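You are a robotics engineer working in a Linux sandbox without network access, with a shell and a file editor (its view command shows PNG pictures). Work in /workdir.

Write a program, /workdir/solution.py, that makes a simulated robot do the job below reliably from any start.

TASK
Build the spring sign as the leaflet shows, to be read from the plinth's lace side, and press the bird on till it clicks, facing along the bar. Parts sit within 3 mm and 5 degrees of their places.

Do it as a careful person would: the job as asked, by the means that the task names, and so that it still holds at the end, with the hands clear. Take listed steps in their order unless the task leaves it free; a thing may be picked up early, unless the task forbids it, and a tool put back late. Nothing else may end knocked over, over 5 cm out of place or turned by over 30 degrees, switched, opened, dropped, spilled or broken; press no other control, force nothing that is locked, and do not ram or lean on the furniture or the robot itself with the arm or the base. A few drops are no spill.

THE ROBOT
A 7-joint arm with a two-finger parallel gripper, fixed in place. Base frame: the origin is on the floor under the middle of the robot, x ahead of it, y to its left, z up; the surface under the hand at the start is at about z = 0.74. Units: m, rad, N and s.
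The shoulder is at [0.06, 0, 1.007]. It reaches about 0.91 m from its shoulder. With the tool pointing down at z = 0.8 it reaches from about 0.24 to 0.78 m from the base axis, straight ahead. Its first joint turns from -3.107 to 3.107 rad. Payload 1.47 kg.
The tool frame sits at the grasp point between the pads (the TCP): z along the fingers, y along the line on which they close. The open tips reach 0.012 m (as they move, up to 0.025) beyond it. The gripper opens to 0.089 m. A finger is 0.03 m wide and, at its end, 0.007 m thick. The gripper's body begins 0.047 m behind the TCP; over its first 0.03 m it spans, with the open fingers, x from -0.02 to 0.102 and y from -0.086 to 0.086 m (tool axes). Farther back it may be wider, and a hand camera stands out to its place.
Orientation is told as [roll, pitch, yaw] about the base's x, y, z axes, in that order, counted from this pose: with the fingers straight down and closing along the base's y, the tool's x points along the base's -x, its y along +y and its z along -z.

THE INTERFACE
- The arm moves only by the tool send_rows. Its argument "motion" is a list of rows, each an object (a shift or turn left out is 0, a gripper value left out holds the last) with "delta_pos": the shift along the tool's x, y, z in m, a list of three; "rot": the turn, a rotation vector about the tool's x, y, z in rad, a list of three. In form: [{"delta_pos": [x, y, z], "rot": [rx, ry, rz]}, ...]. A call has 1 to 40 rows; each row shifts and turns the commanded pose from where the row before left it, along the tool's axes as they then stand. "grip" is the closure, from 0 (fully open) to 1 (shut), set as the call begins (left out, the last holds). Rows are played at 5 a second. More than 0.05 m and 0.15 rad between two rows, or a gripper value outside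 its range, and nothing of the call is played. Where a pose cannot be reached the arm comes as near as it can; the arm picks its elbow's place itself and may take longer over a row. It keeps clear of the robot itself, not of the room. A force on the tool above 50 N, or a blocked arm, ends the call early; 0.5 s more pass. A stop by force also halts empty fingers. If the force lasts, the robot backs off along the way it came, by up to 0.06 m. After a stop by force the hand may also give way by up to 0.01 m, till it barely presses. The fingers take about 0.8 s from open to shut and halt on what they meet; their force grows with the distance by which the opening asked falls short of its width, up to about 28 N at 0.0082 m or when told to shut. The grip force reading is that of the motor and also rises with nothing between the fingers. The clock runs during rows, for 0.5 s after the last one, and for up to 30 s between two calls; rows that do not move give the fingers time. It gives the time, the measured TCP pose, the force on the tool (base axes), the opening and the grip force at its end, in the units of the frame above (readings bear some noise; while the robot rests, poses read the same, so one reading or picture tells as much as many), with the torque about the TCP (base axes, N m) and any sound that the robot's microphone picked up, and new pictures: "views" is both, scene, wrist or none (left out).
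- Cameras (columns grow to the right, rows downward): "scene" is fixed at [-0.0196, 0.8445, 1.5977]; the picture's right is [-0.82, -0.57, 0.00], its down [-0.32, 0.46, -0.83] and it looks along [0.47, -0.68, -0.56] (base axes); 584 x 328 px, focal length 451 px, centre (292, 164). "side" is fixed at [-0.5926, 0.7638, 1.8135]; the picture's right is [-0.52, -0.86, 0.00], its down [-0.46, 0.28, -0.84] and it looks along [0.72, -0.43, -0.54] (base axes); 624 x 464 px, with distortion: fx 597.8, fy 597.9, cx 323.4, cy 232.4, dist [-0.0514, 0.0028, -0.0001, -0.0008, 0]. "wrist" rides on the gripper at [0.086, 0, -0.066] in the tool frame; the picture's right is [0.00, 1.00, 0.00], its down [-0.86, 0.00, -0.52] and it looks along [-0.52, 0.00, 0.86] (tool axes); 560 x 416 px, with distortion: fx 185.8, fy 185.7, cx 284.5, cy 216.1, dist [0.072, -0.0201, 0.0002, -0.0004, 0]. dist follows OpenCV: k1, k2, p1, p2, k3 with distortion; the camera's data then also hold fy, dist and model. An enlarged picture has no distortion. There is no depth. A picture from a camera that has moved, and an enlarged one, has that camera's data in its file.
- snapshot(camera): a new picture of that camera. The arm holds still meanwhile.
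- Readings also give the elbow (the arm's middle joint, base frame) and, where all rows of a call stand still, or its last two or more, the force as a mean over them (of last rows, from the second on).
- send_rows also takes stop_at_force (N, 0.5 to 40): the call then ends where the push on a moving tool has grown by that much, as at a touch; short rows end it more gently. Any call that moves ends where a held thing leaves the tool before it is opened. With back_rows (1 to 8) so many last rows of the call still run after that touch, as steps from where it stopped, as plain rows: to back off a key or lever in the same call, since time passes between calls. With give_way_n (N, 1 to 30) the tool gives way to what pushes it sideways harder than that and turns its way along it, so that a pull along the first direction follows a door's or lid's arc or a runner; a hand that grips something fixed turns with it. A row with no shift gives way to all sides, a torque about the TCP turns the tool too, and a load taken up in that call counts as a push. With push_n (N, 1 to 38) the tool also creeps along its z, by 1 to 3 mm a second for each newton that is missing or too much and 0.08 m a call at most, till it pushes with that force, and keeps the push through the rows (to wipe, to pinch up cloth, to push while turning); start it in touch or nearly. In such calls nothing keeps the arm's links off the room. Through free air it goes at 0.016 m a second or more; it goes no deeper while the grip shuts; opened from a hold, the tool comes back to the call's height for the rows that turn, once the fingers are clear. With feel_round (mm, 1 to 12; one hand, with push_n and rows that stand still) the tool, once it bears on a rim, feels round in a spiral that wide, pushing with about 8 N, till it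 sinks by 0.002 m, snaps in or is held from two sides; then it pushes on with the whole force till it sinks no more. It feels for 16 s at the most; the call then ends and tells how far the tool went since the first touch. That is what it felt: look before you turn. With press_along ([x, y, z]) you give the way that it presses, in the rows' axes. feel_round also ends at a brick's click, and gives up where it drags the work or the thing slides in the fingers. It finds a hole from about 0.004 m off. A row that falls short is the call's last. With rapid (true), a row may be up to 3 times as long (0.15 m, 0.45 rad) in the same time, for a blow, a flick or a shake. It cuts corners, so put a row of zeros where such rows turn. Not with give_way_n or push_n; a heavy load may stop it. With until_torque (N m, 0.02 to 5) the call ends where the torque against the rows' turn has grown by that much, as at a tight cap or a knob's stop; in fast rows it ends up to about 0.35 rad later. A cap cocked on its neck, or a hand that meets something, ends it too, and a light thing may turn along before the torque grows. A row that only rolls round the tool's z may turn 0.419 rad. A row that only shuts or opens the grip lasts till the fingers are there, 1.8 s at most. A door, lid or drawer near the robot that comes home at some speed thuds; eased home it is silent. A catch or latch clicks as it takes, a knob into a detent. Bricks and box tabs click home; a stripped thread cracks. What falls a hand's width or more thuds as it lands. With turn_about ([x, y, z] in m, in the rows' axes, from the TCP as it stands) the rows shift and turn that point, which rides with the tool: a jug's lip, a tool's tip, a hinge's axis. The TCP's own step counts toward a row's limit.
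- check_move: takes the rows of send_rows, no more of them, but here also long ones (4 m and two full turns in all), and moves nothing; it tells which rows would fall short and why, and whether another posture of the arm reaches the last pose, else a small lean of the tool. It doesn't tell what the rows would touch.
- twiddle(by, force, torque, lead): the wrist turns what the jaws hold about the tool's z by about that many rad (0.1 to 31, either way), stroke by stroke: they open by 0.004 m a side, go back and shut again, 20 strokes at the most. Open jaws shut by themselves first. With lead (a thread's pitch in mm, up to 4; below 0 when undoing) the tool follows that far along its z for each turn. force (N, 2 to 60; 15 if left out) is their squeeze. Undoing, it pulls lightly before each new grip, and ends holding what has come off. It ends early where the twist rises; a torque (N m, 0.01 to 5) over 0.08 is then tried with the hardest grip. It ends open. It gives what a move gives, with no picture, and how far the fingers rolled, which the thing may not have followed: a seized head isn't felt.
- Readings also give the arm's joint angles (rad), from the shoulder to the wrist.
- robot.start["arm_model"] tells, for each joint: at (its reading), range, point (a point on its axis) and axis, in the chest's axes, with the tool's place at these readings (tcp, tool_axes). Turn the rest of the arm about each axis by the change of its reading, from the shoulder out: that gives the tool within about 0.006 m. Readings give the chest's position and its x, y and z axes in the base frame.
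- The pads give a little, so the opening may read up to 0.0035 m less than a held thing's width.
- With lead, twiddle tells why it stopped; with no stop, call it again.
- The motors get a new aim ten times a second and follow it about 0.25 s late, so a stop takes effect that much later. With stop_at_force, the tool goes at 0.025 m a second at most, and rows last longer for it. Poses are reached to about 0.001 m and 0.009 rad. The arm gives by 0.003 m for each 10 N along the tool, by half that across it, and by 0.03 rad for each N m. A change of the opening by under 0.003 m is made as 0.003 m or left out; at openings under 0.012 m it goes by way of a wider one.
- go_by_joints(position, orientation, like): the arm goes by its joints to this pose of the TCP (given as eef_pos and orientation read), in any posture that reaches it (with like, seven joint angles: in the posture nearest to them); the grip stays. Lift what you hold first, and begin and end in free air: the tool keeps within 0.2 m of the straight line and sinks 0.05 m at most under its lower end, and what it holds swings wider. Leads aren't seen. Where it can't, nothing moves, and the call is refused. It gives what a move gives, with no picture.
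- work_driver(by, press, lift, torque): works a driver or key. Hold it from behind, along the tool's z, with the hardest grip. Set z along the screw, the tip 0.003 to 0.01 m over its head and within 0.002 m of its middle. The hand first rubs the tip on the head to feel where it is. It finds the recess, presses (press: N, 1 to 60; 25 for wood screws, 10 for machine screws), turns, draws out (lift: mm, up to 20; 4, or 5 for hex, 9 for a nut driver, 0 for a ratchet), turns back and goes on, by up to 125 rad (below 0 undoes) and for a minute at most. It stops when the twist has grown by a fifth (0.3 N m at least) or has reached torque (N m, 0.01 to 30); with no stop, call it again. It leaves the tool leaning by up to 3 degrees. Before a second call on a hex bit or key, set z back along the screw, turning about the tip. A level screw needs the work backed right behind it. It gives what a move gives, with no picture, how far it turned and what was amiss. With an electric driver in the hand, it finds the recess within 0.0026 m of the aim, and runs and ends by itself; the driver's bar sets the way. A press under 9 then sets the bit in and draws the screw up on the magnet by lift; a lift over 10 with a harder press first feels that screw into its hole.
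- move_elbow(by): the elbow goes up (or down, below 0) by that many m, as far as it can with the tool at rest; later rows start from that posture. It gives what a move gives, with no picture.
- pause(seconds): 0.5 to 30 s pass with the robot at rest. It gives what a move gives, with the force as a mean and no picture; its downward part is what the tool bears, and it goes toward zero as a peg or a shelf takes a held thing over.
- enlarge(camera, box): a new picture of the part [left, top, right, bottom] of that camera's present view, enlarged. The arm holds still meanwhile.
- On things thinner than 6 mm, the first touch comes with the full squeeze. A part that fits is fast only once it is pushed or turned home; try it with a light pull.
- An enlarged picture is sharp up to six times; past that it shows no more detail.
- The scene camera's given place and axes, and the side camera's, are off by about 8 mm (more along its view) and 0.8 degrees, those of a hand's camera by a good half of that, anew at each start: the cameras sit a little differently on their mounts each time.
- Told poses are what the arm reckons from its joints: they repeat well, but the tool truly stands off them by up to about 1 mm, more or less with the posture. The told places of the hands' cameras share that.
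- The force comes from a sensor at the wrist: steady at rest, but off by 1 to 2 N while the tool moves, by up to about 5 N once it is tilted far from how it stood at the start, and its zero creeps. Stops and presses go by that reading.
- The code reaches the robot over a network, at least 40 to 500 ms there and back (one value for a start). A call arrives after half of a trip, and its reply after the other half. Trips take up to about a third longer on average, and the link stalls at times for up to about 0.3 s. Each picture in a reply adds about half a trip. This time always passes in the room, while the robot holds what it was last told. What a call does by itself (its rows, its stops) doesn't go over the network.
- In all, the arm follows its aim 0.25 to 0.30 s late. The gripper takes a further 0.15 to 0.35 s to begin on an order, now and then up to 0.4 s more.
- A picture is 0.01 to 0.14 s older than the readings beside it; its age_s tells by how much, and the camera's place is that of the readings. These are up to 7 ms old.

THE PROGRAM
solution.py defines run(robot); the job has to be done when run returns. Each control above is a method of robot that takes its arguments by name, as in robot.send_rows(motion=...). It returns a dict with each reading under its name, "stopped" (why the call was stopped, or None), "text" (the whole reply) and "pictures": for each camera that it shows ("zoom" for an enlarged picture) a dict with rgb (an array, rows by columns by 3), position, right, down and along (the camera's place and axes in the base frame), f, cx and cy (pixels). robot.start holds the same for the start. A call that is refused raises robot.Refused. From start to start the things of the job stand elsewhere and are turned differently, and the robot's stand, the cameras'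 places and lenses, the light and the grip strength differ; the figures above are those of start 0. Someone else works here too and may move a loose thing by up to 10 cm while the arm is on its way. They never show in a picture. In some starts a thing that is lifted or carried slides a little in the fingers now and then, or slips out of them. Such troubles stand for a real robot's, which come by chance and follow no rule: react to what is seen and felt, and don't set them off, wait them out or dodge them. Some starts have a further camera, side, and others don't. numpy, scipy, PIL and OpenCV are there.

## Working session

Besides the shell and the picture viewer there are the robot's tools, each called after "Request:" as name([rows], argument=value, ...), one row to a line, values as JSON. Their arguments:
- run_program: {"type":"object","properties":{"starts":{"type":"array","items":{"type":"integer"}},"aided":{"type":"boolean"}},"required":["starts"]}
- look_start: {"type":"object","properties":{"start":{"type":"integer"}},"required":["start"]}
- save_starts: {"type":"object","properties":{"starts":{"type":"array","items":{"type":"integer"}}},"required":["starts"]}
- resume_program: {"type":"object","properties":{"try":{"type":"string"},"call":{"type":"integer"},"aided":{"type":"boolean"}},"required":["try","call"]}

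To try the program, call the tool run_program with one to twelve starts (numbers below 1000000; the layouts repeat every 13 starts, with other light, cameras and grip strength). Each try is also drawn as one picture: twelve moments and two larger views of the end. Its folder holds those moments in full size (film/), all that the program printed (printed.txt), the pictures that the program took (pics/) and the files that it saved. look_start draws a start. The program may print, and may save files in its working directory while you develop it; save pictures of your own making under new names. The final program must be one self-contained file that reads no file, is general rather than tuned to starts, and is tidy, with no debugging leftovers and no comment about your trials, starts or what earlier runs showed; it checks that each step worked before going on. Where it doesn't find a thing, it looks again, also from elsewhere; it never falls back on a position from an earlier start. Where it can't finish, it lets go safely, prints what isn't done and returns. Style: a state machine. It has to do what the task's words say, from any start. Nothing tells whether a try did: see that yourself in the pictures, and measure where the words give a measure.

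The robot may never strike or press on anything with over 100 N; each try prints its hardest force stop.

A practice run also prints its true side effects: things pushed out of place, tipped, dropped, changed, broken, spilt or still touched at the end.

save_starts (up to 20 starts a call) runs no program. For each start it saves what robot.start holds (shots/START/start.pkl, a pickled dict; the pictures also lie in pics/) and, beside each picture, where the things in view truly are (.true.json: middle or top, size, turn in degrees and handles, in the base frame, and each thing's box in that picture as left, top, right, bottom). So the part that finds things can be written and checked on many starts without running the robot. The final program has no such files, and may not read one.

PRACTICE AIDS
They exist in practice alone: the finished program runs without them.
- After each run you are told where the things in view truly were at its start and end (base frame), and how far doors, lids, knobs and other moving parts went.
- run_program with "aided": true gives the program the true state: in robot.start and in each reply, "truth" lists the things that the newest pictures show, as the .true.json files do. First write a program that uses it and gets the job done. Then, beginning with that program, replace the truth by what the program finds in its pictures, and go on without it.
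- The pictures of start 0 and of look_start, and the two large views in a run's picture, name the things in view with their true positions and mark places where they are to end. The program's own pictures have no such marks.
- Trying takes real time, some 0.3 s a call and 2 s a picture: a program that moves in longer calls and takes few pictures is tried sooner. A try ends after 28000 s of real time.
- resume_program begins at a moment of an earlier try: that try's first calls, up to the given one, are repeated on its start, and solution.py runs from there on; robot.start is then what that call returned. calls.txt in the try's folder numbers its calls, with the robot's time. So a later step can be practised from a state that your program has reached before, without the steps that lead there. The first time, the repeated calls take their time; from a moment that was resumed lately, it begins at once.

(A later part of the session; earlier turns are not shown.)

```bash
cd /workdir && cat dev/g_plan.py
```

```text
# ---------------------------------------------------------------- keeping clear

FAR_APART = 40 * MM
CLEAR_MIDDLE, CLEAR_HALF = (0, -0.33), (1.3, 0.66)    # the wrist picture above the fingers, as slopes


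def box_gaps(boxes, halves, bodies):
    """For each row of boxes (frames, and half sizes), its least gap to the things (shape and pose)."""
    gaps = np.full(len(boxes), FAR_APART)
    if not len(boxes) or not bodies:
        return gaps
    others = np.concatenate([pose @ shape.boxes for shape, pose in bodies])
    sizes = np.concatenate([shape.halves for shape, _ in bodies])
    offsets = np.einsum("knmi,mij->knmj", boxes[:, :, None, :3, 3] - others[:, :3, 3], others[:, :3, :3], optimize=True)
    rough = np.linalg.norm(np.maximum(np.abs(offsets) - sizes, 0), axis=3) - np.linalg.norm(halves, axis=1)[:, None]
    k, n, m = np.nonzero(rough < FAR_APART)
    own = boxes[k, n, :3, :3].transpose(0, 2, 1) @ others[m, :3, :3]
    fixed = np.broadcast_to(np.eye(3), own.shape)
    crossed = np.cross(own[:, :, None], fixed[:, None]).reshape(-1, 9, 3)
    lines = unit(np.concatenate([own, fixed, crossed + 1e-6], 1))
    between = (np.abs(lines @ offsets[k, n, m, :, None]) - np.abs(lines) @ sizes[m, :, None]
               - np.abs(lines @ own.transpose(0, 2, 1)) @ halves[n, :, None])
    np.minimum.at(gaps, k, between.max(axis=(1, 2), initial=-1))
    return gaps


def lowest_points(boxes, halves):
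    return (boxes[..., 2, 3] - (np.abs(boxes[..., 2, :3]) * halves).sum(-1)).min(-1)


def hand_boxes(tools, opening, load=None):
    """The boxes of the hand, the wrist and the load (its shape, and its pose in the tool) at each tool pose."""
    hand, tools = hand_shape(opening), np.asarray(tools)
    boxes, halves = [tools[:, None] @ hand.boxes, wrist_links(tools)[0][:, None]], [hand.halves, [WRIST_HALF]]
    if load:
        boxes.append(tools[:, None] @ load[1] @ load[0].boxes)
        halves.append(load[0].halves)
    return np.concatenate(boxes, 1), np.concatenate(halves)


def within_reach(tool):
    """The pose, drawn in toward the shoulder as far as the arm needs."""
    while wrist_links(tool[None])[1][0] > WRIST_REACH - 5 * MM:
        tool = shifted(tool, 5 * MM * unit((SHOULDER - tool[:3, 3]) * (1, 1, 0.3)))
    return tool


def swept(start, goal, spin):
    """Row poses from start to goal, with the heading turning by spin."""
    (lean, heading), (last_lean, _) = lean_and_heading(start), lean_and_heading(goal)
    count = int(max(apart(start, goal)[0] / (30 * MM), (abs(spin) + np.linalg.norm(last_lean - lean)) / 0.12)) + 1
    return [frame(start[:3, 3] + s * (goal[:3, 3] - start[:3, 3]),
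                  rot(lean + s * (last_lean - lean)) @ tool_axes(heading + s * spin))
            for s in np.arange(1, count + 1) / count]


def routes(arm, goal, bodies, floor, load=None):
    """For each way of turning, row poses up, across and down to the goal, as low as clears things and floor."""
    start = arm.tool
    turn = wrap(lean_and_heading(goal)[1] - lean_and_heading(start)[1])
    roll = arm.joints[6] + bearing_of(goal[:3, 3]) - bearing_of(start[:3, 3])
    spins = sorted(turn + 2 * np.pi * np.array([-1, 0, 1]), key=lambda s: max(abs(roll - s), 3.0) + 0.01 * abs(s))
    for spin in spins[:2]:
        for height in np.arange(min(start[2, 3], goal[2, 3]), max(start[2, 3], 1.2), 25 * MM):
            a, b = (within_reach(raised(T, height - T[2, 3])) if height > T[2, 3] else T for T in (start, goal))
            boxes, halves = hand_boxes([a] + swept(a, b, spin), arm.opening, load)
            if lowest_points(boxes, halves).min() > floor and box_gaps(boxes, halves, bodies).min() > 18 * MM:
                yield swept(start, a, 0) * (a is not start) + swept(a, b, spin) + swept(b, goal, 0) * (b is not goal)
                break


def viewpoint(arm, shape, pose, direction, bodies, floor, hiders):
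    """A tool pose whose camera sees all of the shape from about that direction, or None."""
    point, distance = apply(pose, shape.middle), 0.21 + 0.3 * shape.radius
    ways = np.array([UP] + [rot((0, 0, a * DEG)) @ rot((0, b * DEG, 0)) @ UP
                            for a in range(0, 360, 20) for b in (15, 30, 45)])
    ways = ways[[not any(hider.hides(apply(inv(at), [point]), apply(inv(at), point + distance * way))[0]
                         for hider, at in hiders) for way in ways]]
    outward, heading, mount = bearing_of(point), lean_and_heading(arm.tool)[1], arm.camera.mount
    corners, options = apply(pose, shape.box_corners()) - point, []
    for turn in np.arange(-120, 121, 30) * DEG:
        for tilt in (0, 0.3, 0.6):
            R = tool_axes(outward + turn, tilt)
            for way in ways:
                x, y, z = -way @ R @ mount[:3, :3]
                if abs(x) < 0.6 * z and -0.7 * z < y < 0.1 * z:
                    place, seen = point + distance * way - R @ mount[:3, 3], (corners - distance * way) @ R @ mount[:3, :3]
                    cut_off = np.abs(seen[:, :2] / np.maximum(seen[:, 2:], MM) - CLEAR_MIDDLE) - CLEAR_HALF
                    cost = (3 * np.linalg.norm(way - direction) + 0.1 * abs(turn) + 0.3 * abs(x)
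                            + 0.15 * abs(wrap(outward + turn - heading)) + 20 * max(abs(place[1]) - 0.45, 0)
                            + 4 * max(cut_off.max(), 0))
                    options.append((cost, frame(place, R)))
    costs, tools = np.array([cost for cost, _ in options]), np.array([tool for _, tool in options]).reshape(-1, 4, 4)
    boxes, halves = hand_boxes(tools, arm.opening)
    free = np.flatnonzero((wrist_links(tools)[1] < WRIST_REACH - 10 * MM) & (lowest_points(boxes, halves) > floor))
    best, least = None, np.inf
    for k in sorted(free[box_gaps(boxes[free], halves, bodies) > 25 * MM], key=costs.item):
        if costs[k] < least and (cost := costs[k] + 3 * arm.kinematics.strain(tools[k])) < least:
            best, least = tools[k], cost
    return best


# ---------------------------------------------------------------- grasps

HALF_TURNS = [np.eye(4), turned(z=np.pi)]


class Grasp:
    """Where the tool sits in a part's frame, the part's width there, and how poor a hold that is.

    final is the added cost of fitting the part with this grasp, None if it only serves for moving it.
    A slanted grasp comes in askew, and the pads tip the part as they close.
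    """

    def __init__(self, tool, width, opening, cost, final):
        self.tool, self.width, self.opening, self.cost, self.final = tool, width, opening, cost, final
        self.entry = tool

    def slanted(self, angle):
        pivot = frame((tip_of(self.width) - 8 * MM) * UP)
        other = Grasp(self.tool, self.width, self.opening + 6 * MM, self.cost + 8 * abs(angle), self.final)
        other.entry = self.tool @ pivot @ turned(x=angle) @ inv(pivot)
        return other


def way_in(tools, up=UP):
    """The way up from a grasp that keeps the pads clear of a part: upright, unless the part leans."""
    closing = tools[..., :3, 1]
    return unit(up - (closing @ up)[..., None] * closing)


def pinches(closing, width, bearing, angles, floors=(), least=0.4, final=None, cost=0.0, gap=9, down=-UP):
    """Grasps that close along an axis of the part, with the fingers leaning from down by each of the angles.

    The pads cover as much of the bearing points as they can (that share at least) and stay off the
    floors, given as (normal, offset).  final gives the cost of fitting from the angle and the camera's side.
    """
    across, grasps = np.abs(np.cross(closing, down)), []
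    shifts = np.array([(a, b) for a in np.arange(-24, 25) for b in np.arange(-20, 30, 0.5)])
    for angle in angles:
        z = np.sin(angle * DEG) * across + np.cos(angle * DEG) * down
        x = np.cross(closing, z)
        tips = bearing.mean(0) + shifts @ [x, z]
        for normal, offset in floors:
            tips = tips[tips @ normal - 16 * abs(x @ normal) - (width / 2 + 7) * abs(closing @ normal) >= offset]
        sideways, back = np.abs((tips @ x)[:, None] - bearing @ x), (tips @ z)[:, None] - bearing @ z
        cover = np.clip(np.minimum(16 - sideways, np.minimum(back, 41 - back)) / 4, 0, 1).mean(1)
        if len(tips) and cover.max() >= least:
            tip = tips[np.argmax(cover - 1e-4 * (back.mean(1) + sideways.mean(1)))]
            for side in (1, -1):
                tool = frame(tip * MM - tip_of(width * MM) * z, np.c_[side * x, side * closing, z])
                grasps.append(Grasp(tool, width * MM, (width + 2 * gap) * MM, cost + 0.5 * (1 - cover.max()),
                                    final and final(angle, np.sign(side * x @ across))))
    return grasps


def patch(axis, u0, u1, z0, z1):
    """Points (mm) of a rectangle in the plane of that axis and z."""
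    return np.array([u * axis + z * UP for u in np.linspace(u0, u1, 7) for z in np.linspace(z0, z1, 7)])


def floor_of(shape, rest, margin=2.2):
    """The table as a floor in the frame of a part that rests that way."""
    return rest[2, :3], (shape.corners @ rest[2, :3]).min() / MM + margin


class Part(Thing):
    """A thing to be fitted: its place on the plinth, how deep it sinks there, and how it can be held."""

    def __init__(self, name, shape, colours, rests, place, sink, grasps, likenesses=(np.eye(4),), details=()):
        super().__init__(name, shape, colours, rests, likenesses)
        self.place, self.sink, self.grasps = place, sink, grasps
        self.details = details    # small features that need a picture of their own

    @lru_cache(None)
    def fouled_grasps(self, up):
        """With that direction of the part pointing up, which grasps the open hand can't come down to."""
        fouled = []
        for grasp in self.grasps:
            hand, way = hand_shape(grasp.opening), way_in(grasp.tool, unit(up))
            X = np.vstack([self.shape.edges[0][::4] - height * MM * way for height in range(0, 61, 10)])
            off = np.abs(apply(inv(grasp.entry), X)[:, None] - hand.boxes[:, :3, 3]) - hand.halves
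            fouled.append(off.max(2).min() < 1.5 * MM)
        return np.array(fouled)

    def distrust(self, grasp):
        """Make the grasp, and those much like it, less likely to be chosen again."""
        for other in self.grasps:
            distance, angle = apart(other.entry, grasp.entry)
            other.cost += 0.8 * (distance < 10 * MM and angle < 0.15)


def letter_part(name, slot):
    shape, tulip = LETTERS[name], name == "tulip"
    rests = [np.eye(4), turned(x=93.6 * DEG), turned(x=-93.6 * DEG), turned(y=90 * DEG), turned(y=-90 * DEG)]
    standing, back, face, right, left = (floor_of(shape, rest) for rest in rests)
    figure, base = patch(X_AXIS, -12, 12, 43, 76), patch(Y_AXIS, -9, 9, 1, 19)
    leans = range(-50, 51, 5)

    def final(angle, side):
        return 0.03 * abs(angle) if side > 0 and abs(angle) <= 15 else None

    high = pinches(Y_AXIS, 12, patch(X_AXIS, -10, 10, 68, 80), leans, cost=0.4, gap=10)
    high += pinches(X_AXIS, 28 if tulip else 42, patch(Y_AXIS, -4, 4, *((72, 80) if tulip else (61, 71))), leans, cost=0.5)
    grasps = pinches(Y_AXIS, 12, figure, leans, final=final, gap=10) + high
    grasps += [grasp.slanted(sign * 10 * DEG) for grasp in high for sign in (1, -1)]
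    grasps += pinches(X_AXIS, 44, base, leans, [standing], 0.2, cost=0.3)
    for sign, side, flat in ((1, right, face), (-1, left, back)):
        grasps += pinches(Y_AXIS, 12, figure, sign * np.arange(30, 121, 10), [side], cost=0.1)
        grasps += pinches(X_AXIS, 44, base, sign * np.arange(25, 71, 5), [standing, flat], 0.08, cost=0.3)
        grasps += pinches(X_AXIS, 44, base, sign * np.arange(50, 131, 10), [flat], 0.2, cost=0.3)
    place = frame((SLOT_X[slot], 0, PLINTH_TOP - SLOT_DEPTH))
    return Part(name, shape, [p.colour for p in shape.prisms[:-1]], rests, place, SLOT_DEPTH, grasps,
                HALF_TURNS if tulip else HALF_TURNS[:1])


def post_part(name, hole):
    rests = [np.eye(4), turned(y=90 * DEG)]
    top, lying = patch(X_AXIS, 0, 0, 92, 119), [floor_of(POST, rests[1], 1.7)]
    grasps = pinches(Y_AXIS, 12, top, range(-45, 46, 5), final=lambda angle, side: 0.01 * abs(angle))
    grasps += pinches(Y_AXIS, 12, top, range(30, 71, 5), lying, 0.08, lambda angle, side: 0.01 * angle, 0.3)
    grasps += pinches(Y_AXIS, 12, patch(X_AXIS, 0, 0, 50, 70), range(50, 131, 10), lying, 0.08)
    ends = [np.eye(4), frame(POST_LENGTH * UP) @ turned(x=np.pi)]
    likenesses = [end @ turned(z=a * DEG) for end in ends for a in range(0, 360, 15)]
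    place = frame((HOLE_X[hole], 0, PLINTH_TOP - HOLE_DEPTH))
    return Part(name, POST, ["pale"], rests, place, HOLE_DEPTH, grasps, likenesses, [POST_TOP])


def bar_part():
    """A bar that lies on its side is righted by way of standing it on its end."""
    rests, grasps = [np.eye(4), turned(x=90 * DEG), turned(y=90 * DEG)], []
    for (cost, low), gap in product(((0.0, 10), (0.15, 18), (0.4, 25), (1.0, 30)), (6, 3.5)):
        grasps += pinches(Y_AXIS, 22, patch(X_AXIS, -10, 10, low, 35), (-15, 0, 15), cost=cost + 0.3 * (gap < 6), gap=gap,
                          final=lambda angle, side: 0.03 * abs(angle))
    grasps += [grasp.slanted(angle * DEG) for grasp in grasps for angle in (-14, -7, 7, 14)]
    for leans, rest in (((-50, -40, 40, 50), np.eye(4)), ((-140, -130, 130, 140), turned(x=np.pi))):
        grasps += pinches(Y_AXIS, 22, patch(X_AXIS, -10, 10, 10, 25), leans, [floor_of(BEAM, rest)], cost=0.5, gap=6)
    for side, x, (cost, low, gap) in product((1, -1), (-32, 32), ((0.3, -6, 6), (1.0, 4, 4))):
        bearing = np.array([(x + u, side * y, 17.75) for u in (-8, 0, 8) for y in np.linspace(low, 10, 5)])
        grasps += pinches(UP, 35.5, bearing, (-50, -40, 0, 40, 50), [floor_of(BEAM, turned(x=side * 90 * DEG))],
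                          cost=cost, gap=gap, down=-side * Y_AXIS)
    place = frame((0, 0, PLINTH_TOP - HOLE_DEPTH + POST_LENGTH - BAR_HOLE_DEPTH))
    return Part("bar", BAR, ["white"], rests, place, BAR_HOLE_DEPTH, grasps, HALF_TURNS, [PEG])


def bird_part(bar):
    rests = [np.eye(4), turned(x=99 * DEG), turned(x=-99 * DEG)]
    beak_and_tail = np.array([(0, -2, 36), (0, 2, 36), (0, -4, 39.5), (0, 4, 39.5)])
    head_and_foot = np.array([(x, y, 22.25) for x in (6, 10, 14) for y in (-3, 0, 3)])
    grasps = pinches(Y_AXIS, 12, patch(X_AXIS, -10, 12, 17, 36), range(-40, 41, 10), [(UP, 14)], gap=10,
                     final=lambda angle, side: (0.0 if side > 0 else 0.2) if angle == 0 else None)
    for sign, rest in ((-1, rests[1]), (1, rests[2])):
        floor = [floor_of(BIRD, rest, 1.7)]
        grasps += pinches(X_AXIS, 55, beak_and_tail, sign * np.arange(25, 141, 5), floor, 0.2, cost=0.3, gap=7)
        grasps += pinches(rest[1, :3].round(6) * sign, 44.5, head_and_foot, range(-45, 46, 5), floor, 0.2,
                          cost=0.8, gap=8, down=-rest[2, :3])
    return Part("bird", BIRD, ["orange"], rests, raised(bar.place, BAR_HEIGHT), PEG_HEIGHT, grasps)


# ---------------------------------------------------------------- choosing the next move of a part

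REGRASP_COST = 3.0
LIFT = 50 * MM


def tool_costs(tools, ways, grasp_width, opening, bodies, level):
    """How awkward each tool pose is for taking or leaving a part along its way up; infinite where it can't be."""
    z, rise = tools[:, :3, 2], np.zeros_like(tools)
    rise[:, :3, 3] = ways
    tilt = np.arccos(np.clip(-z[:, 2], -1, 1))
    outward = unit((tools[:, :3, 3] - SHOULDER) * (1, 1, 0))
    inward = np.maximum(-(z * outward).sum(1), 0)
    stretch = np.maximum(wrist_links(tools)[1], wrist_links(tools + LIFT * rise)[1])
    costs = (0.4 * tilt ** 2 + 2 * inward + 15 * np.maximum(stretch - 0.615, 0) + 10 * np.maximum(0.3 - stretch, 0)
             + 0.3 * ((tools[:, :3, 0] * outward).sum(1) < -0.95))
    usable = np.flatnonzero((tilt < 68 * DEG) & (inward < 0.65) & (stretch < WRIST_REACH) & (stretch > 0.24))
    usable = usable[lowest_points(*hand_boxes(tools[usable], grasp_width)) > level + 1.2 * MM]
    gaps = np.full(len(tools), -1.0)
    gaps[usable] = FAR_APART
    for height in (0, LIFT / 2, LIFT, 2 * LIFT):
        boxes, halves = hand_boxes(tools[usable] + height * rise[usable], opening)
        gaps[usable] = np.minimum(gaps[usable], box_gaps(boxes, halves, bodies))
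        usable = usable[gaps[usable] > 1.5 * MM]
    return np.where(gaps > 1.5 * MM, costs + 2.5 * np.maximum(1 - gaps / (12 * MM), 0) ** 2, np.inf)


def grasp_costs(part, poses, bodies, level, wanted=None, taking=False):
    """The cost of each of the part's grasps (columns) at each of the poses (rows)."""
    costs = np.full((len(poses), len(part.grasps)), np.inf)
    chosen = [k for k in range(len(part.grasps)) if wanted is None or wanted[k]]
    for width, opening in {(part.grasps[k].width, part.grasps[k].opening) for k in chosen}:
        group = [k for k in chosen if part.grasps[k].width == width and part.grasps[k].opening == opening]
        square = np.array([part.grasps[k].tool for k in group])
        held = np.array([part.grasps[k].entry for k in group]) if taking else square
        for first in range(0, len(poses), 12):
            tools, squares = ((np.array(poses[first:first + 12])[:, None] @ T).reshape(-1, 4, 4) for T in (held, square))
            costs[first:first + 12, group] = tool_costs(tools, way_in(squares), width, opening, bodies,
                                                        level).reshape(-1, len(group))
    costs[np.array([part.fouled_grasps(tuple(pose[2, :3].round(1))) for pose in poses], bool).reshape(costs.shape)] = np.inf
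    return costs + [grasp.cost for grasp in part.grasps]


def free_spots(near, bodies, table, count=3):
    """Roomy spots on the table within easy reach, those near the given point first."""
    spots = np.array([(x, y, table.level + 20 * MM) for x in np.arange(0.34, 0.66, 0.02)
                      for y in np.arange(-0.44, 0.45, 0.02)])
    spots = spots[[table.margin(spot) > 90 * MM and 0.36 < np.hypot(*(spot - SHOULDER)[:2]) < 0.64 for spot in spots]]
    room = np.full(len(spots), 0.12)
    for shape, pose in bodies:
        local = apply(inv(pose), spots)
        room = np.minimum(room, np.linalg.norm(local - np.clip(local, shape.lo, shape.hi), axis=1))
    chosen = []
    for k in np.argsort(0.08 * np.linalg.norm(spots - near, axis=1) - room):
        if room[k] > 45 * MM and all(np.linalg.norm(spots[k] - spot) > 0.12 for spot in chosen):
            chosen.append(spots[k])
    return chosen[:count]


def roomy(part, poses, bodies, table):
    """Those of the poses at which the part is well on the table and clear of the things."""
    gaps = box_gaps(np.array(poses).reshape(-1, 1, 4, 4) @ part.shape.boxes, part.shape.halves, bodies)
    return [pose for pose, gap in zip(poses, gaps) if gap > 15 * MM
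            and min(map(table.margin, apply(pose, [part.shape.lo, part.shape.hi]))) > 30 * MM]


def rest_poses(part, rests, bodies, table):
    """Poses in which the part may be set down on the way."""
    choices = product(free_spots(part.pose[:3, 3], bodies, table), rests, np.arange(0, 360, 30) * DEG)
    return roomy(part, [part.resting(rest, yaw, spot, table.level) for spot, rest, yaw in choices], bodies, table)


class Move:
    """Take the part at one pose with a grasp, and leave it at another; final if that is its place."""

    def __init__(self, grasp, start, end, final):
        self.grasp, self.start, self.end, self.final = grasp, start, end, final


def cheapest_move(part, starts, taking, ends, leaving, places, kinematics):
    """The move of least cost that the arm can reach, or None.  The first few ends are the part's places."""
    checked = set()
    while np.isfinite(total := taking.min(0) + leaving.min(0, initial=np.inf)).any():
        g = total.argmin()
        i, j, grasp = taking[:, g].argmin(), leaving[:, g].argmin(), part.grasps[g]
        if ("taking", i, g) not in checked:
            checked.add(("taking", i, g))
            taking[i, g] += 2 * kinematics.strain(starts[i] @ grasp.entry)
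        elif ("leaving", j, g) not in checked:
            checked.add(("leaving", j, g))
            leaving[j, g] += 2 * kinematics.strain(ends[j] @ grasp.tool)
        else:
            note("cost", None, total[g])
            return Move(grasp, starts[i], ends[j], bool(j < places))
    return None


def plan_move(part, place, bodies, table, kinematics, direct=False):
    """The first move of the cheapest way to the place, setting the part down between grasps if need be."""
    starts = [part.pose @ turn for turn in part.likenesses]
    places = [place @ turn for turn in part.likenesses if turn[2, 2] > 0]
    final = np.array([np.inf if grasp.final is None else grasp.final for grasp in part.grasps])
    taking = grasp_costs(part, starts, bodies, table.level, taking=True)
    ends, leaving = places, grasp_costs(part, places, bodies, table.level, np.isfinite(final)) + final
    if not direct and (taking.min(0) + leaving.min(0)).min() > REGRASP_COST:
        stops = rest_poses(part, part.rests[1:] if part.shape is POST else part.rests, bodies, table)
        onward = leaving.min(0)
        square = np.array([grasp.entry is grasp.tool for grasp in part.grasps])
        at_stops = grasp_costs(part, stops, bodies, table.level, square | np.isfinite(taking.min(0)))
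        for _ in range(3):
            by_stop = at_stops + (at_stops + onward)[:, square].min(1, keepdims=True) + REGRASP_COST
            onward = np.minimum(onward, by_stop.min(0, initial=np.inf))
        ends, leaving = places + stops, np.vstack([leaving, by_stop])
    return cheapest_move(part, starts, taking, ends, leaving, len(places), kinematics)


def plan_shift(part, bodies, later, table, kinematics):
    """A short move that keeps the part easy to take once the things stand as they will later; None if needless."""
    offsets = sorted(product(range(-60, 61, 30), range(-70, 71, 10)), key=lambda xy: np.hypot(*xy))
    stops = roomy(part, [part.pose @ frame((x * MM, y * MM, 0)) for x, y in offsets], bodies, table)
    here, *there = grasp_costs(part, [part.pose, *stops], later, table.level, taking=True).min(1)
    if here < min(there, default=np.inf) + 1.0:
        return None
    taking = grasp_costs(part, [part.pose], bodies, table.level, taking=True)
    leaving = grasp_costs(part, stops, bodies, table.level, np.isfinite(taking[0]))
    leaving += np.array([[cost + 4 * apart(part.pose, stop)[0]] for cost, stop in zip(there, stops)]).reshape(-1, 1)
    return cheapest_move(part, [part.pose], taking, stops, leaving, 0, kinematics)


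def fingertip_poses(part):
    """Tool poses that set the shut fingertips on top of the part."""
    X, shape = apply(part.pose, part.shape.edges[0]), part.shape
    length = np.where(shape.hi - shape.lo == max(shape.hi - shape.lo), shape.hi - shape.lo, 0)
    leans = [np.zeros(3)] + [tilt * rot((0, 0, a * DEG)) @ X_AXIS for tilt in (0.2, 0.4, 0.6, 0.85) for a in range(0, 360, 30)]
    along, poses = np.arctan2(*(part.pose[1::-1, :3] @ length)), []
    for share in (0, 0.15, -0.15, 0.3, -0.3):
        spot = apply(part.pose, shape.middle + share * length)
        near = X[np.linalg.norm((X - spot)[:, :2], axis=1) < 12 * MM]
        if len(near):
            top = near[near[:, 2] > near[:, 2].max() - MM].mean(0)
            for lean, heading in product(leans, along + np.arange(8) * np.pi / 4):
                R = rot(lean) @ tool_axes(heading)
                lowest = np.r_[np.clip(-5 * R[2, :2], -1, 1) * (13 * MM, 5 * MM), tip_of(0)]
                poses.append((abs(share), frame(top - R @ lowest, R)))
    return np.array([off for off, _ in poses]), np.array([pose for _, pose in poses])


def plan_drag(part, bodies, table, kinematics):
    """Where to set the fingertips on a part that can't be grasped, and how far to draw it; or None."""
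    def gaps(shift):
        way = np.array([shifted(part.pose, s * shift) for s in np.linspace(0, 1, 9)])
        return box_gaps(way[:, None] @ part.shape.boxes, part.shape.halves, bodies)

    shifts = [far * MM * rot((0, 0, a * DEG)) @ X_AXIS for far in (25, 50, 90, 140) for a in range(0, 360, 15)]
    shifts = [shift for shift in shifts if gaps(shift).min() > min(gaps(shift)[0], 3 * MM) - MM
              and table.margin(apply(part.pose, part.shape.middle) + shift) > 70 * MM]
    takings = grasp_costs(part, [shifted(part.pose, shift) for shift in shifts], bodies, table.level, taking=True)
    prices = [min(taking.min(), 12) + 12 * np.linalg.norm(shift) - 80 * gaps(shift)[-1]
              for shift, taking in zip(shifts, takings)]
    off_middle, tools = fingertip_poses(part)
    costs = tool_costs(tools, UP, 0, 0, bodies, table.level) + 5 * off_middle
    handy, options = np.argsort(costs)[:min(np.isfinite(costs).sum(), 60)], []
    for shift, price in zip(shifts, prices):
        on_the_way = [tool_costs(tools[handy] + frame(s * shift) - np.eye(4), UP, 0, 0, bodies, table.level)
                      for s in (0.25, 0.5, 0.75, 1)]
        options += [(cost, tool, shift) for cost, tool in zip(price + costs[handy] + np.max(on_the_way, 0), tools[handy])
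                    if np.isfinite(cost)]
    return next(((tool, shift) for _, tool, shift in sorted(options, key=lambda option: option[0])
                 if kinematics.strain(tool) + kinematics.strain(shifted(tool, shift)) < 0.3), None)


def plan_leaving(grasp, held, ends, bodies, level, kinematics):
    """The best of the poses to leave a part at, as it really sits in the fingers; or None."""
    tools = np.array(ends).reshape(-1, 4, 4) @ inv(held)
    costs = tool_costs(tools, UP, grasp.width, grasp.opening, bodies, level - 4 * MM)
    return next((ends[k] for k in np.argsort(costs)
                 if np.isfinite(costs[k]) and kinematics.posture(tools[k]) is not None), None)
```

```bash
cd /workdir && python3 mkresume.py 021 47 136 PLAN "b.stock_taken=True; b.tries=0; b.parts[:]=b.parts[:2]; b.inspected=b.parts[:2]; globals()['PATIENCE']=5"; cat dev/z_note.py; cat dev/x3.py
```

```text
PLAN


np.set_printoptions(suppress=True,linewidth=200,precision=1)
import time as _time, pickle as _pickle
_n=[0];_t0=_time.time()
def _six(T): return '(%s | %s)'%(' '.join('%.1f'%v for v in T[:3,3]*1e3),' '.join('%.1f'%v for v in rotvec(T[:3,:3])/DEG))
def _draw(view,items,tag):
    im=view.raw[...,::-1].copy()
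    for shape,pose in items:
        X,_,o=shape.edges_seen(apply(inv(pose),view.pose[:3,3]))
        if not len(X): continue
        W=apply(pose,X);h=view.hidden(W,[])
        for u,oo in zip(view.project(W[~h]),o[~h]):
            x,y=int(round(u[0])),int(round(u[1]))
            if 0<=x<im.shape[1] and 0<=y<im.shape[0]: im[y:y+2,x:x+2]=(0,255,0) if oo else (255,255,0)
    _n[0]+=1;cv2.imwrite('d%03d_%s.jpg'%(_n[0],tag.replace(' ','_')),im,[1,88]);return _n[0]
_calls=[0];_cost=[0]
def _dump(b):
    d={k:v for k,v in b.__dict__.items() if k in('level','table','calibrated','bar_has_room','troubles','overviews','sinkings','held','idle_force')}
    d['table']=None if b.table is None else dict(b.table.__dict__)
    d['things']=[(t.pose,t.fitted,getattr(t,'picks',0)) for t in b.things];d['cam']=dict(b.arm.camera.__dict__);d['kin']=dict(b.arm.kinematics.__dict__)
    d['part']=None if b.part is None else b.things.index(b.part)
    d['move']=None if b.move is None else (dict(b.move.grasp.__dict__),b.move.start,b.move.end,b.move.final)
    d['arm']=(b.arm.tool,b.arm.joints,b.arm.opening);d['all']={k:v for k,v in b.__dict__.items() if isinstance(v,(bool,int,float))}
    return d
class _Counted:
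    def __init__(s,r): s._r=r;s.start=r.start;s.Refused=r.Refused
    def __getattr__(s,k):
        f=getattr(s._r,k)
        def g(**kw):
            _calls[0]+=1;return f(**kw)
        return g
def run(robot):
    SignBuilder(_Counted(robot)).run()
_states={}
def note(what,b,*a):
    if what=='wiped':
        open('notes.txt','a').write('    wiped %s F %s\n'%(a[0][:3,3]*1e3,a[1]));return
    if what=='cost': _cost[0]=a[0];return
    if what=='state':
        _states[_calls[0]]=(a[0].name,_dump(b));_pickle.dump(_states,open('states.pkl','wb'));return
    if what=='data':
        V=[(cv2.imencode('.jpg',v.raw[...,::-1],[1,97,cv2.IMWRITE_JPEG_SAMPLING_FACTOR,cv2.IMWRITE_JPEG_SAMPLING_FACTOR_444])[1],v.f,v.centre,v.tool,v.opening) for v in a[1]]
        with open('data.pkl','ab') as f: _pickle.dump((a[0],_calls[0],V,a[2],_dump(b)),f)
        return
    if what=='from': b._from=b.arm.tool;return
    p=b.part;n=p.name if p else '';arm=b.arm;s=''
    if what=='calibrated': s='sup %.2f lace %s plinth %s'%(a[0],a[1],_six(a[2]))
    elif what=='found': n=a[0].name;s='lead %.2f %s'%(a[1],_six(a[0].pose) if a[0].pose is not None else None)
    elif what=='located':
        s='lead %.2f %s'%(a[1],_six(p.pose) if p.pose is not None else None)
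        for v in a[0][-2:]: s+=' #%d'%_draw(v,[p.body] if p.pose is not None else [],'loc_'+n)
    elif what=='planned':
        m=b.move;s='none' if m is None else 'w%d final %s cost %.1f tilt %d>%d end %s'%(m.grasp.width/MM,m.final,_cost[0],np.arccos(max(-1,min(1,-(m.start@m.grasp.entry)[2,2])))/DEG,np.arccos(max(-1,min(1,-(m.end@m.grasp.tool)[2,2])))/DEG,_six(m.end))
    elif what=='hover': s='sup %.2f like %.2f d %s #%d'%(a[2],b.shows(p,[a[0]]),_six(inv(b.move.start)@a[1]),_draw(a[0],[(p.shape,a[1])],'hover_'+n))
    elif what=='closed': s='w %.1f err %s F %s q %s'%(arm.opening/MM,_six(inv(a[0])@arm.tool),arm.force,arm.joints)
    elif what=='hold': s='sup %.2f w %.1f d %s #%d'%(a[2],arm.opening/MM,_six(inv(arm.tool@b.held)@a[1]),_draw(a[0],[(p.shape,a[1]),b.plinth.body],'hold_'+n))
    elif what=='lined': s='off %s'%(_six(inv(a[1])@arm.tool@b.held))
    elif what=='went':
        d=apart(arm.tool,a[0])
        if d[0]<.005 and d[1]<.03 and abs(arm.joints[2])<.8: return
        s='short %.0f mm %.2f q %s to %s'%(d[0]*1e3,d[1],arm.joints,_six(a[0]))
    elif what in('sunk','felt','pushed','eased'): s='off %s F %s %s %s'%(_six(inv(a[0])@arm.tool@b.held),arm.force,(arm.stopped or '')[:40],[l[:150] for l in arm.told.split('\n') if l.split(':')[0] not in('clock','eef_pos','orientation','wrist_force','mean force','wrist_torque','grip_width','gripper_force','joint angles','elbow','chest position','chest axes','joints allow a turn about the tool\'s z of') and 'stopped' not in l and l.strip()] or '')
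    elif what=='verified':
        p=a[2];n=p.name;s='sup %.2f off %s'%(a[1],_six(inv(frame(p.shape.middle))@inv(a[3])@p.pose@frame(p.shape.middle)))
        for v in a[0]: s+=' #%d'%_draw(v,[p.body],'ver_'+n)
    elif what=='pic': s='#%d'%_draw(a[0],a[1:],'pic_'+n)
    elif what=='trouble': s='%s %s at %s from %s w %.1f'%(a[0],a[1],_six(a[2]),_six(getattr(b,'_from',a[2])),arm.opening/MM)
    else: s=' '.join(_six(x) if getattr(x,'shape',0)==(4,4) else '%.2f'%x if isinstance(x,float) else '#%d'%_draw(x,[p.body] if p and p.pose is not None else [],what) if isinstance(x,View) else str(x) for x in a)
    with open('notes.txt','a') as f: f.write('%3d c%d %s %s: %s\n'%(_time.time()-_t0,_calls[0],what,n,s))


import random as _r
_r.seed()
_carry=SignBuilder.carry;_follow=Arm.follow;_done=set();_armed=[None]
CH={'bar':.65,'bird':.25,'left post':.4,'right post':.4}
def carry(self):
    n=self.part.name
    if n not in _done and _r.random()<CH.get(n,.08) and (n!='bar' or self.move.final):
        _done.add(n);_armed[0]=(self,_r.uniform(0 if n in CH else .6,1)**(1.5 if n in CH else 1))
    _done.update([n]*bool(n!='bird' and self.move.final))
    return _carry(self)
def follow(self,poses,**o):
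    if _armed[0] is None: return _follow(self,poses,**o)
    (b,s),_armed[0]=_armed[0],None
    k=int(s*(len(poses)-1))
    if k: _follow(self,poses[:k])
    note('inject',b,k,len(poses),self.tool)
    _follow(self,poses[k:k+1]+poses[k:k+1],grip=float(np.clip(1-(self.opening+.012)/FULL_OPENING,0,1)))
    self.wait(1.0);self.open_to(0)
    raise Trouble('injected: the held thing left the tool')
SignBuilder.carry=carry;Arm.follow=follow
```

Request:
resume_program(try="021_start47", call=136)

```text
start 47: the program ran to its end; ended at 603 s after 75 calls; force stops 0; side effects: none; picture: runs/025_start47/film.png
truly, at the start (base frame, m): pink letter middle [0.855, -0.228, 0.782], turned 65.0 degrees; yellow letter middle [0.812, 0.355, 0.782], turned 130.0 degrees; teal letter middle [0.533, -0.15, 0.782], turned -135.0 degrees; wooden tulip middle [0.421, -0.026, 0.783], turned 103.0 degrees; purple letter middle [0.478, -0.08, 0.782], turned -67.0 degrees; blue letter middle [0.478, 0.201, 0.782], turned 52.0 degrees; sign post middle [0.689, 0.293, 0.806], turned -82.0 degrees; sign post middle [0.696, 0.244, 0.806], turned -82.0 degrees; hello bar middle [0.752, -0.052, 0.762], turned -85.0 degrees; wooden bird middle [0.488, -0.22, 0.749], turned -176.0 degrees; sign plinth middle [0.637, 0.005, 0.756], turned -79.0 degrees; post holder middle [0.692, 0.268, 0.752], turned -82.0 degrees
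truly, at the end (base frame, m): pink letter middle [0.615, 0.122, 0.798], turned -79.0 degrees; yellow letter middle [0.675, 0.42, 0.749], turned 130.0 degrees; teal letter middle [0.533, -0.15, 0.782], turned -135.0 degrees; wooden tulip middle [0.421, -0.026, 0.783], turned 103.0 degrees; purple letter middle [0.478, -0.08, 0.782], turned -67.0 degrees; blue letter middle [0.478, 0.201, 0.782], turned 52.0 degrees; sign post middle [0.689, 0.288, 0.806], turned -82.0 degrees; sign post middle [0.696, 0.244, 0.806], turned -82.0 degrees; hello bar middle [0.752, -0.052, 0.762], turned -85.0 degrees; wooden bird middle [0.488, -0.22, 0.749], turned -176.0 degrees; sign plinth middle [0.637, 0.005, 0.756], turned -79.0 degrees
Not done: P.
```

```bash
cd /workdir && cat runs/025_start47/notes.txt | cut -c1-230 | grep -v ' found '; cat runs/025_start47/printed.txt
```

```text
  6 c137 planned P: none
  7 c137 drag P: (769.1 336.5 777.8 | 128.9 47.6 39.7) [-99.  99.   0.]
 11 c141 touched P: (-0.0 0.5 -0.4 | -0.1 0.1 0.2) [-0.8  0.4  0.3]
 12 c142 touched P: (0.4 0.4 -0.1 | -0.4 0.2 0.2) [-3.  -0.3  5.8]
    wiped [759.1 347.9 778.1] F [ 0.2 -1.   4.4]
    wiped [746.  359.6 778.4] F [ 0.7 -0.5  5.1]
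    wiped [732.9 374.2 778.2] F [0.1 0.9 4. ]
    wiped [720.8 385.7 778.2] F [0.4 0.8 4.9]
    wiped [709.1 397.2 778.3] F [ 0.1 -1.2  5. ]
    wiped [696.2 409.2 778.1] F [ 0.3 -1.5  5.5]
    wiped [683.8 421.8 778.3] F [ 0.6 -0.9  5.8]
    wiped [671.1 433.7 778.3] F [ 0.5 -1.   5.4]
 16 c150 dragged P: (-98.3 97.1 0.0 | 0.0 0.0 0.0) [ 0.5 -1.   5.4] 
 21 c156 located P: lead 0.00 None #1 #2
 26 c166 base P: 0.95 (0.0 0.9 -0.2 | -0.0 -0.1 -0.0)
 61 c170 located P: lead 0.00 None #3 #4
 67 c181 base P: 0.94 (-0.2 -0.1 0.1 | 0.0 -0.0 -0.0)
110 c185 located P: lead 0.00 None #5 #6
117 c195 base P: 0.96 (1.1 -0.4 -0.3 | -0.0 -0.0 -0.1)
145 c199 located P: lead 0.00 None #7 #8
151 c210 base P: 0.93 (-0.5 0.3 0.1 | 0.0 -0.0 0.0)
Not done: P.
```

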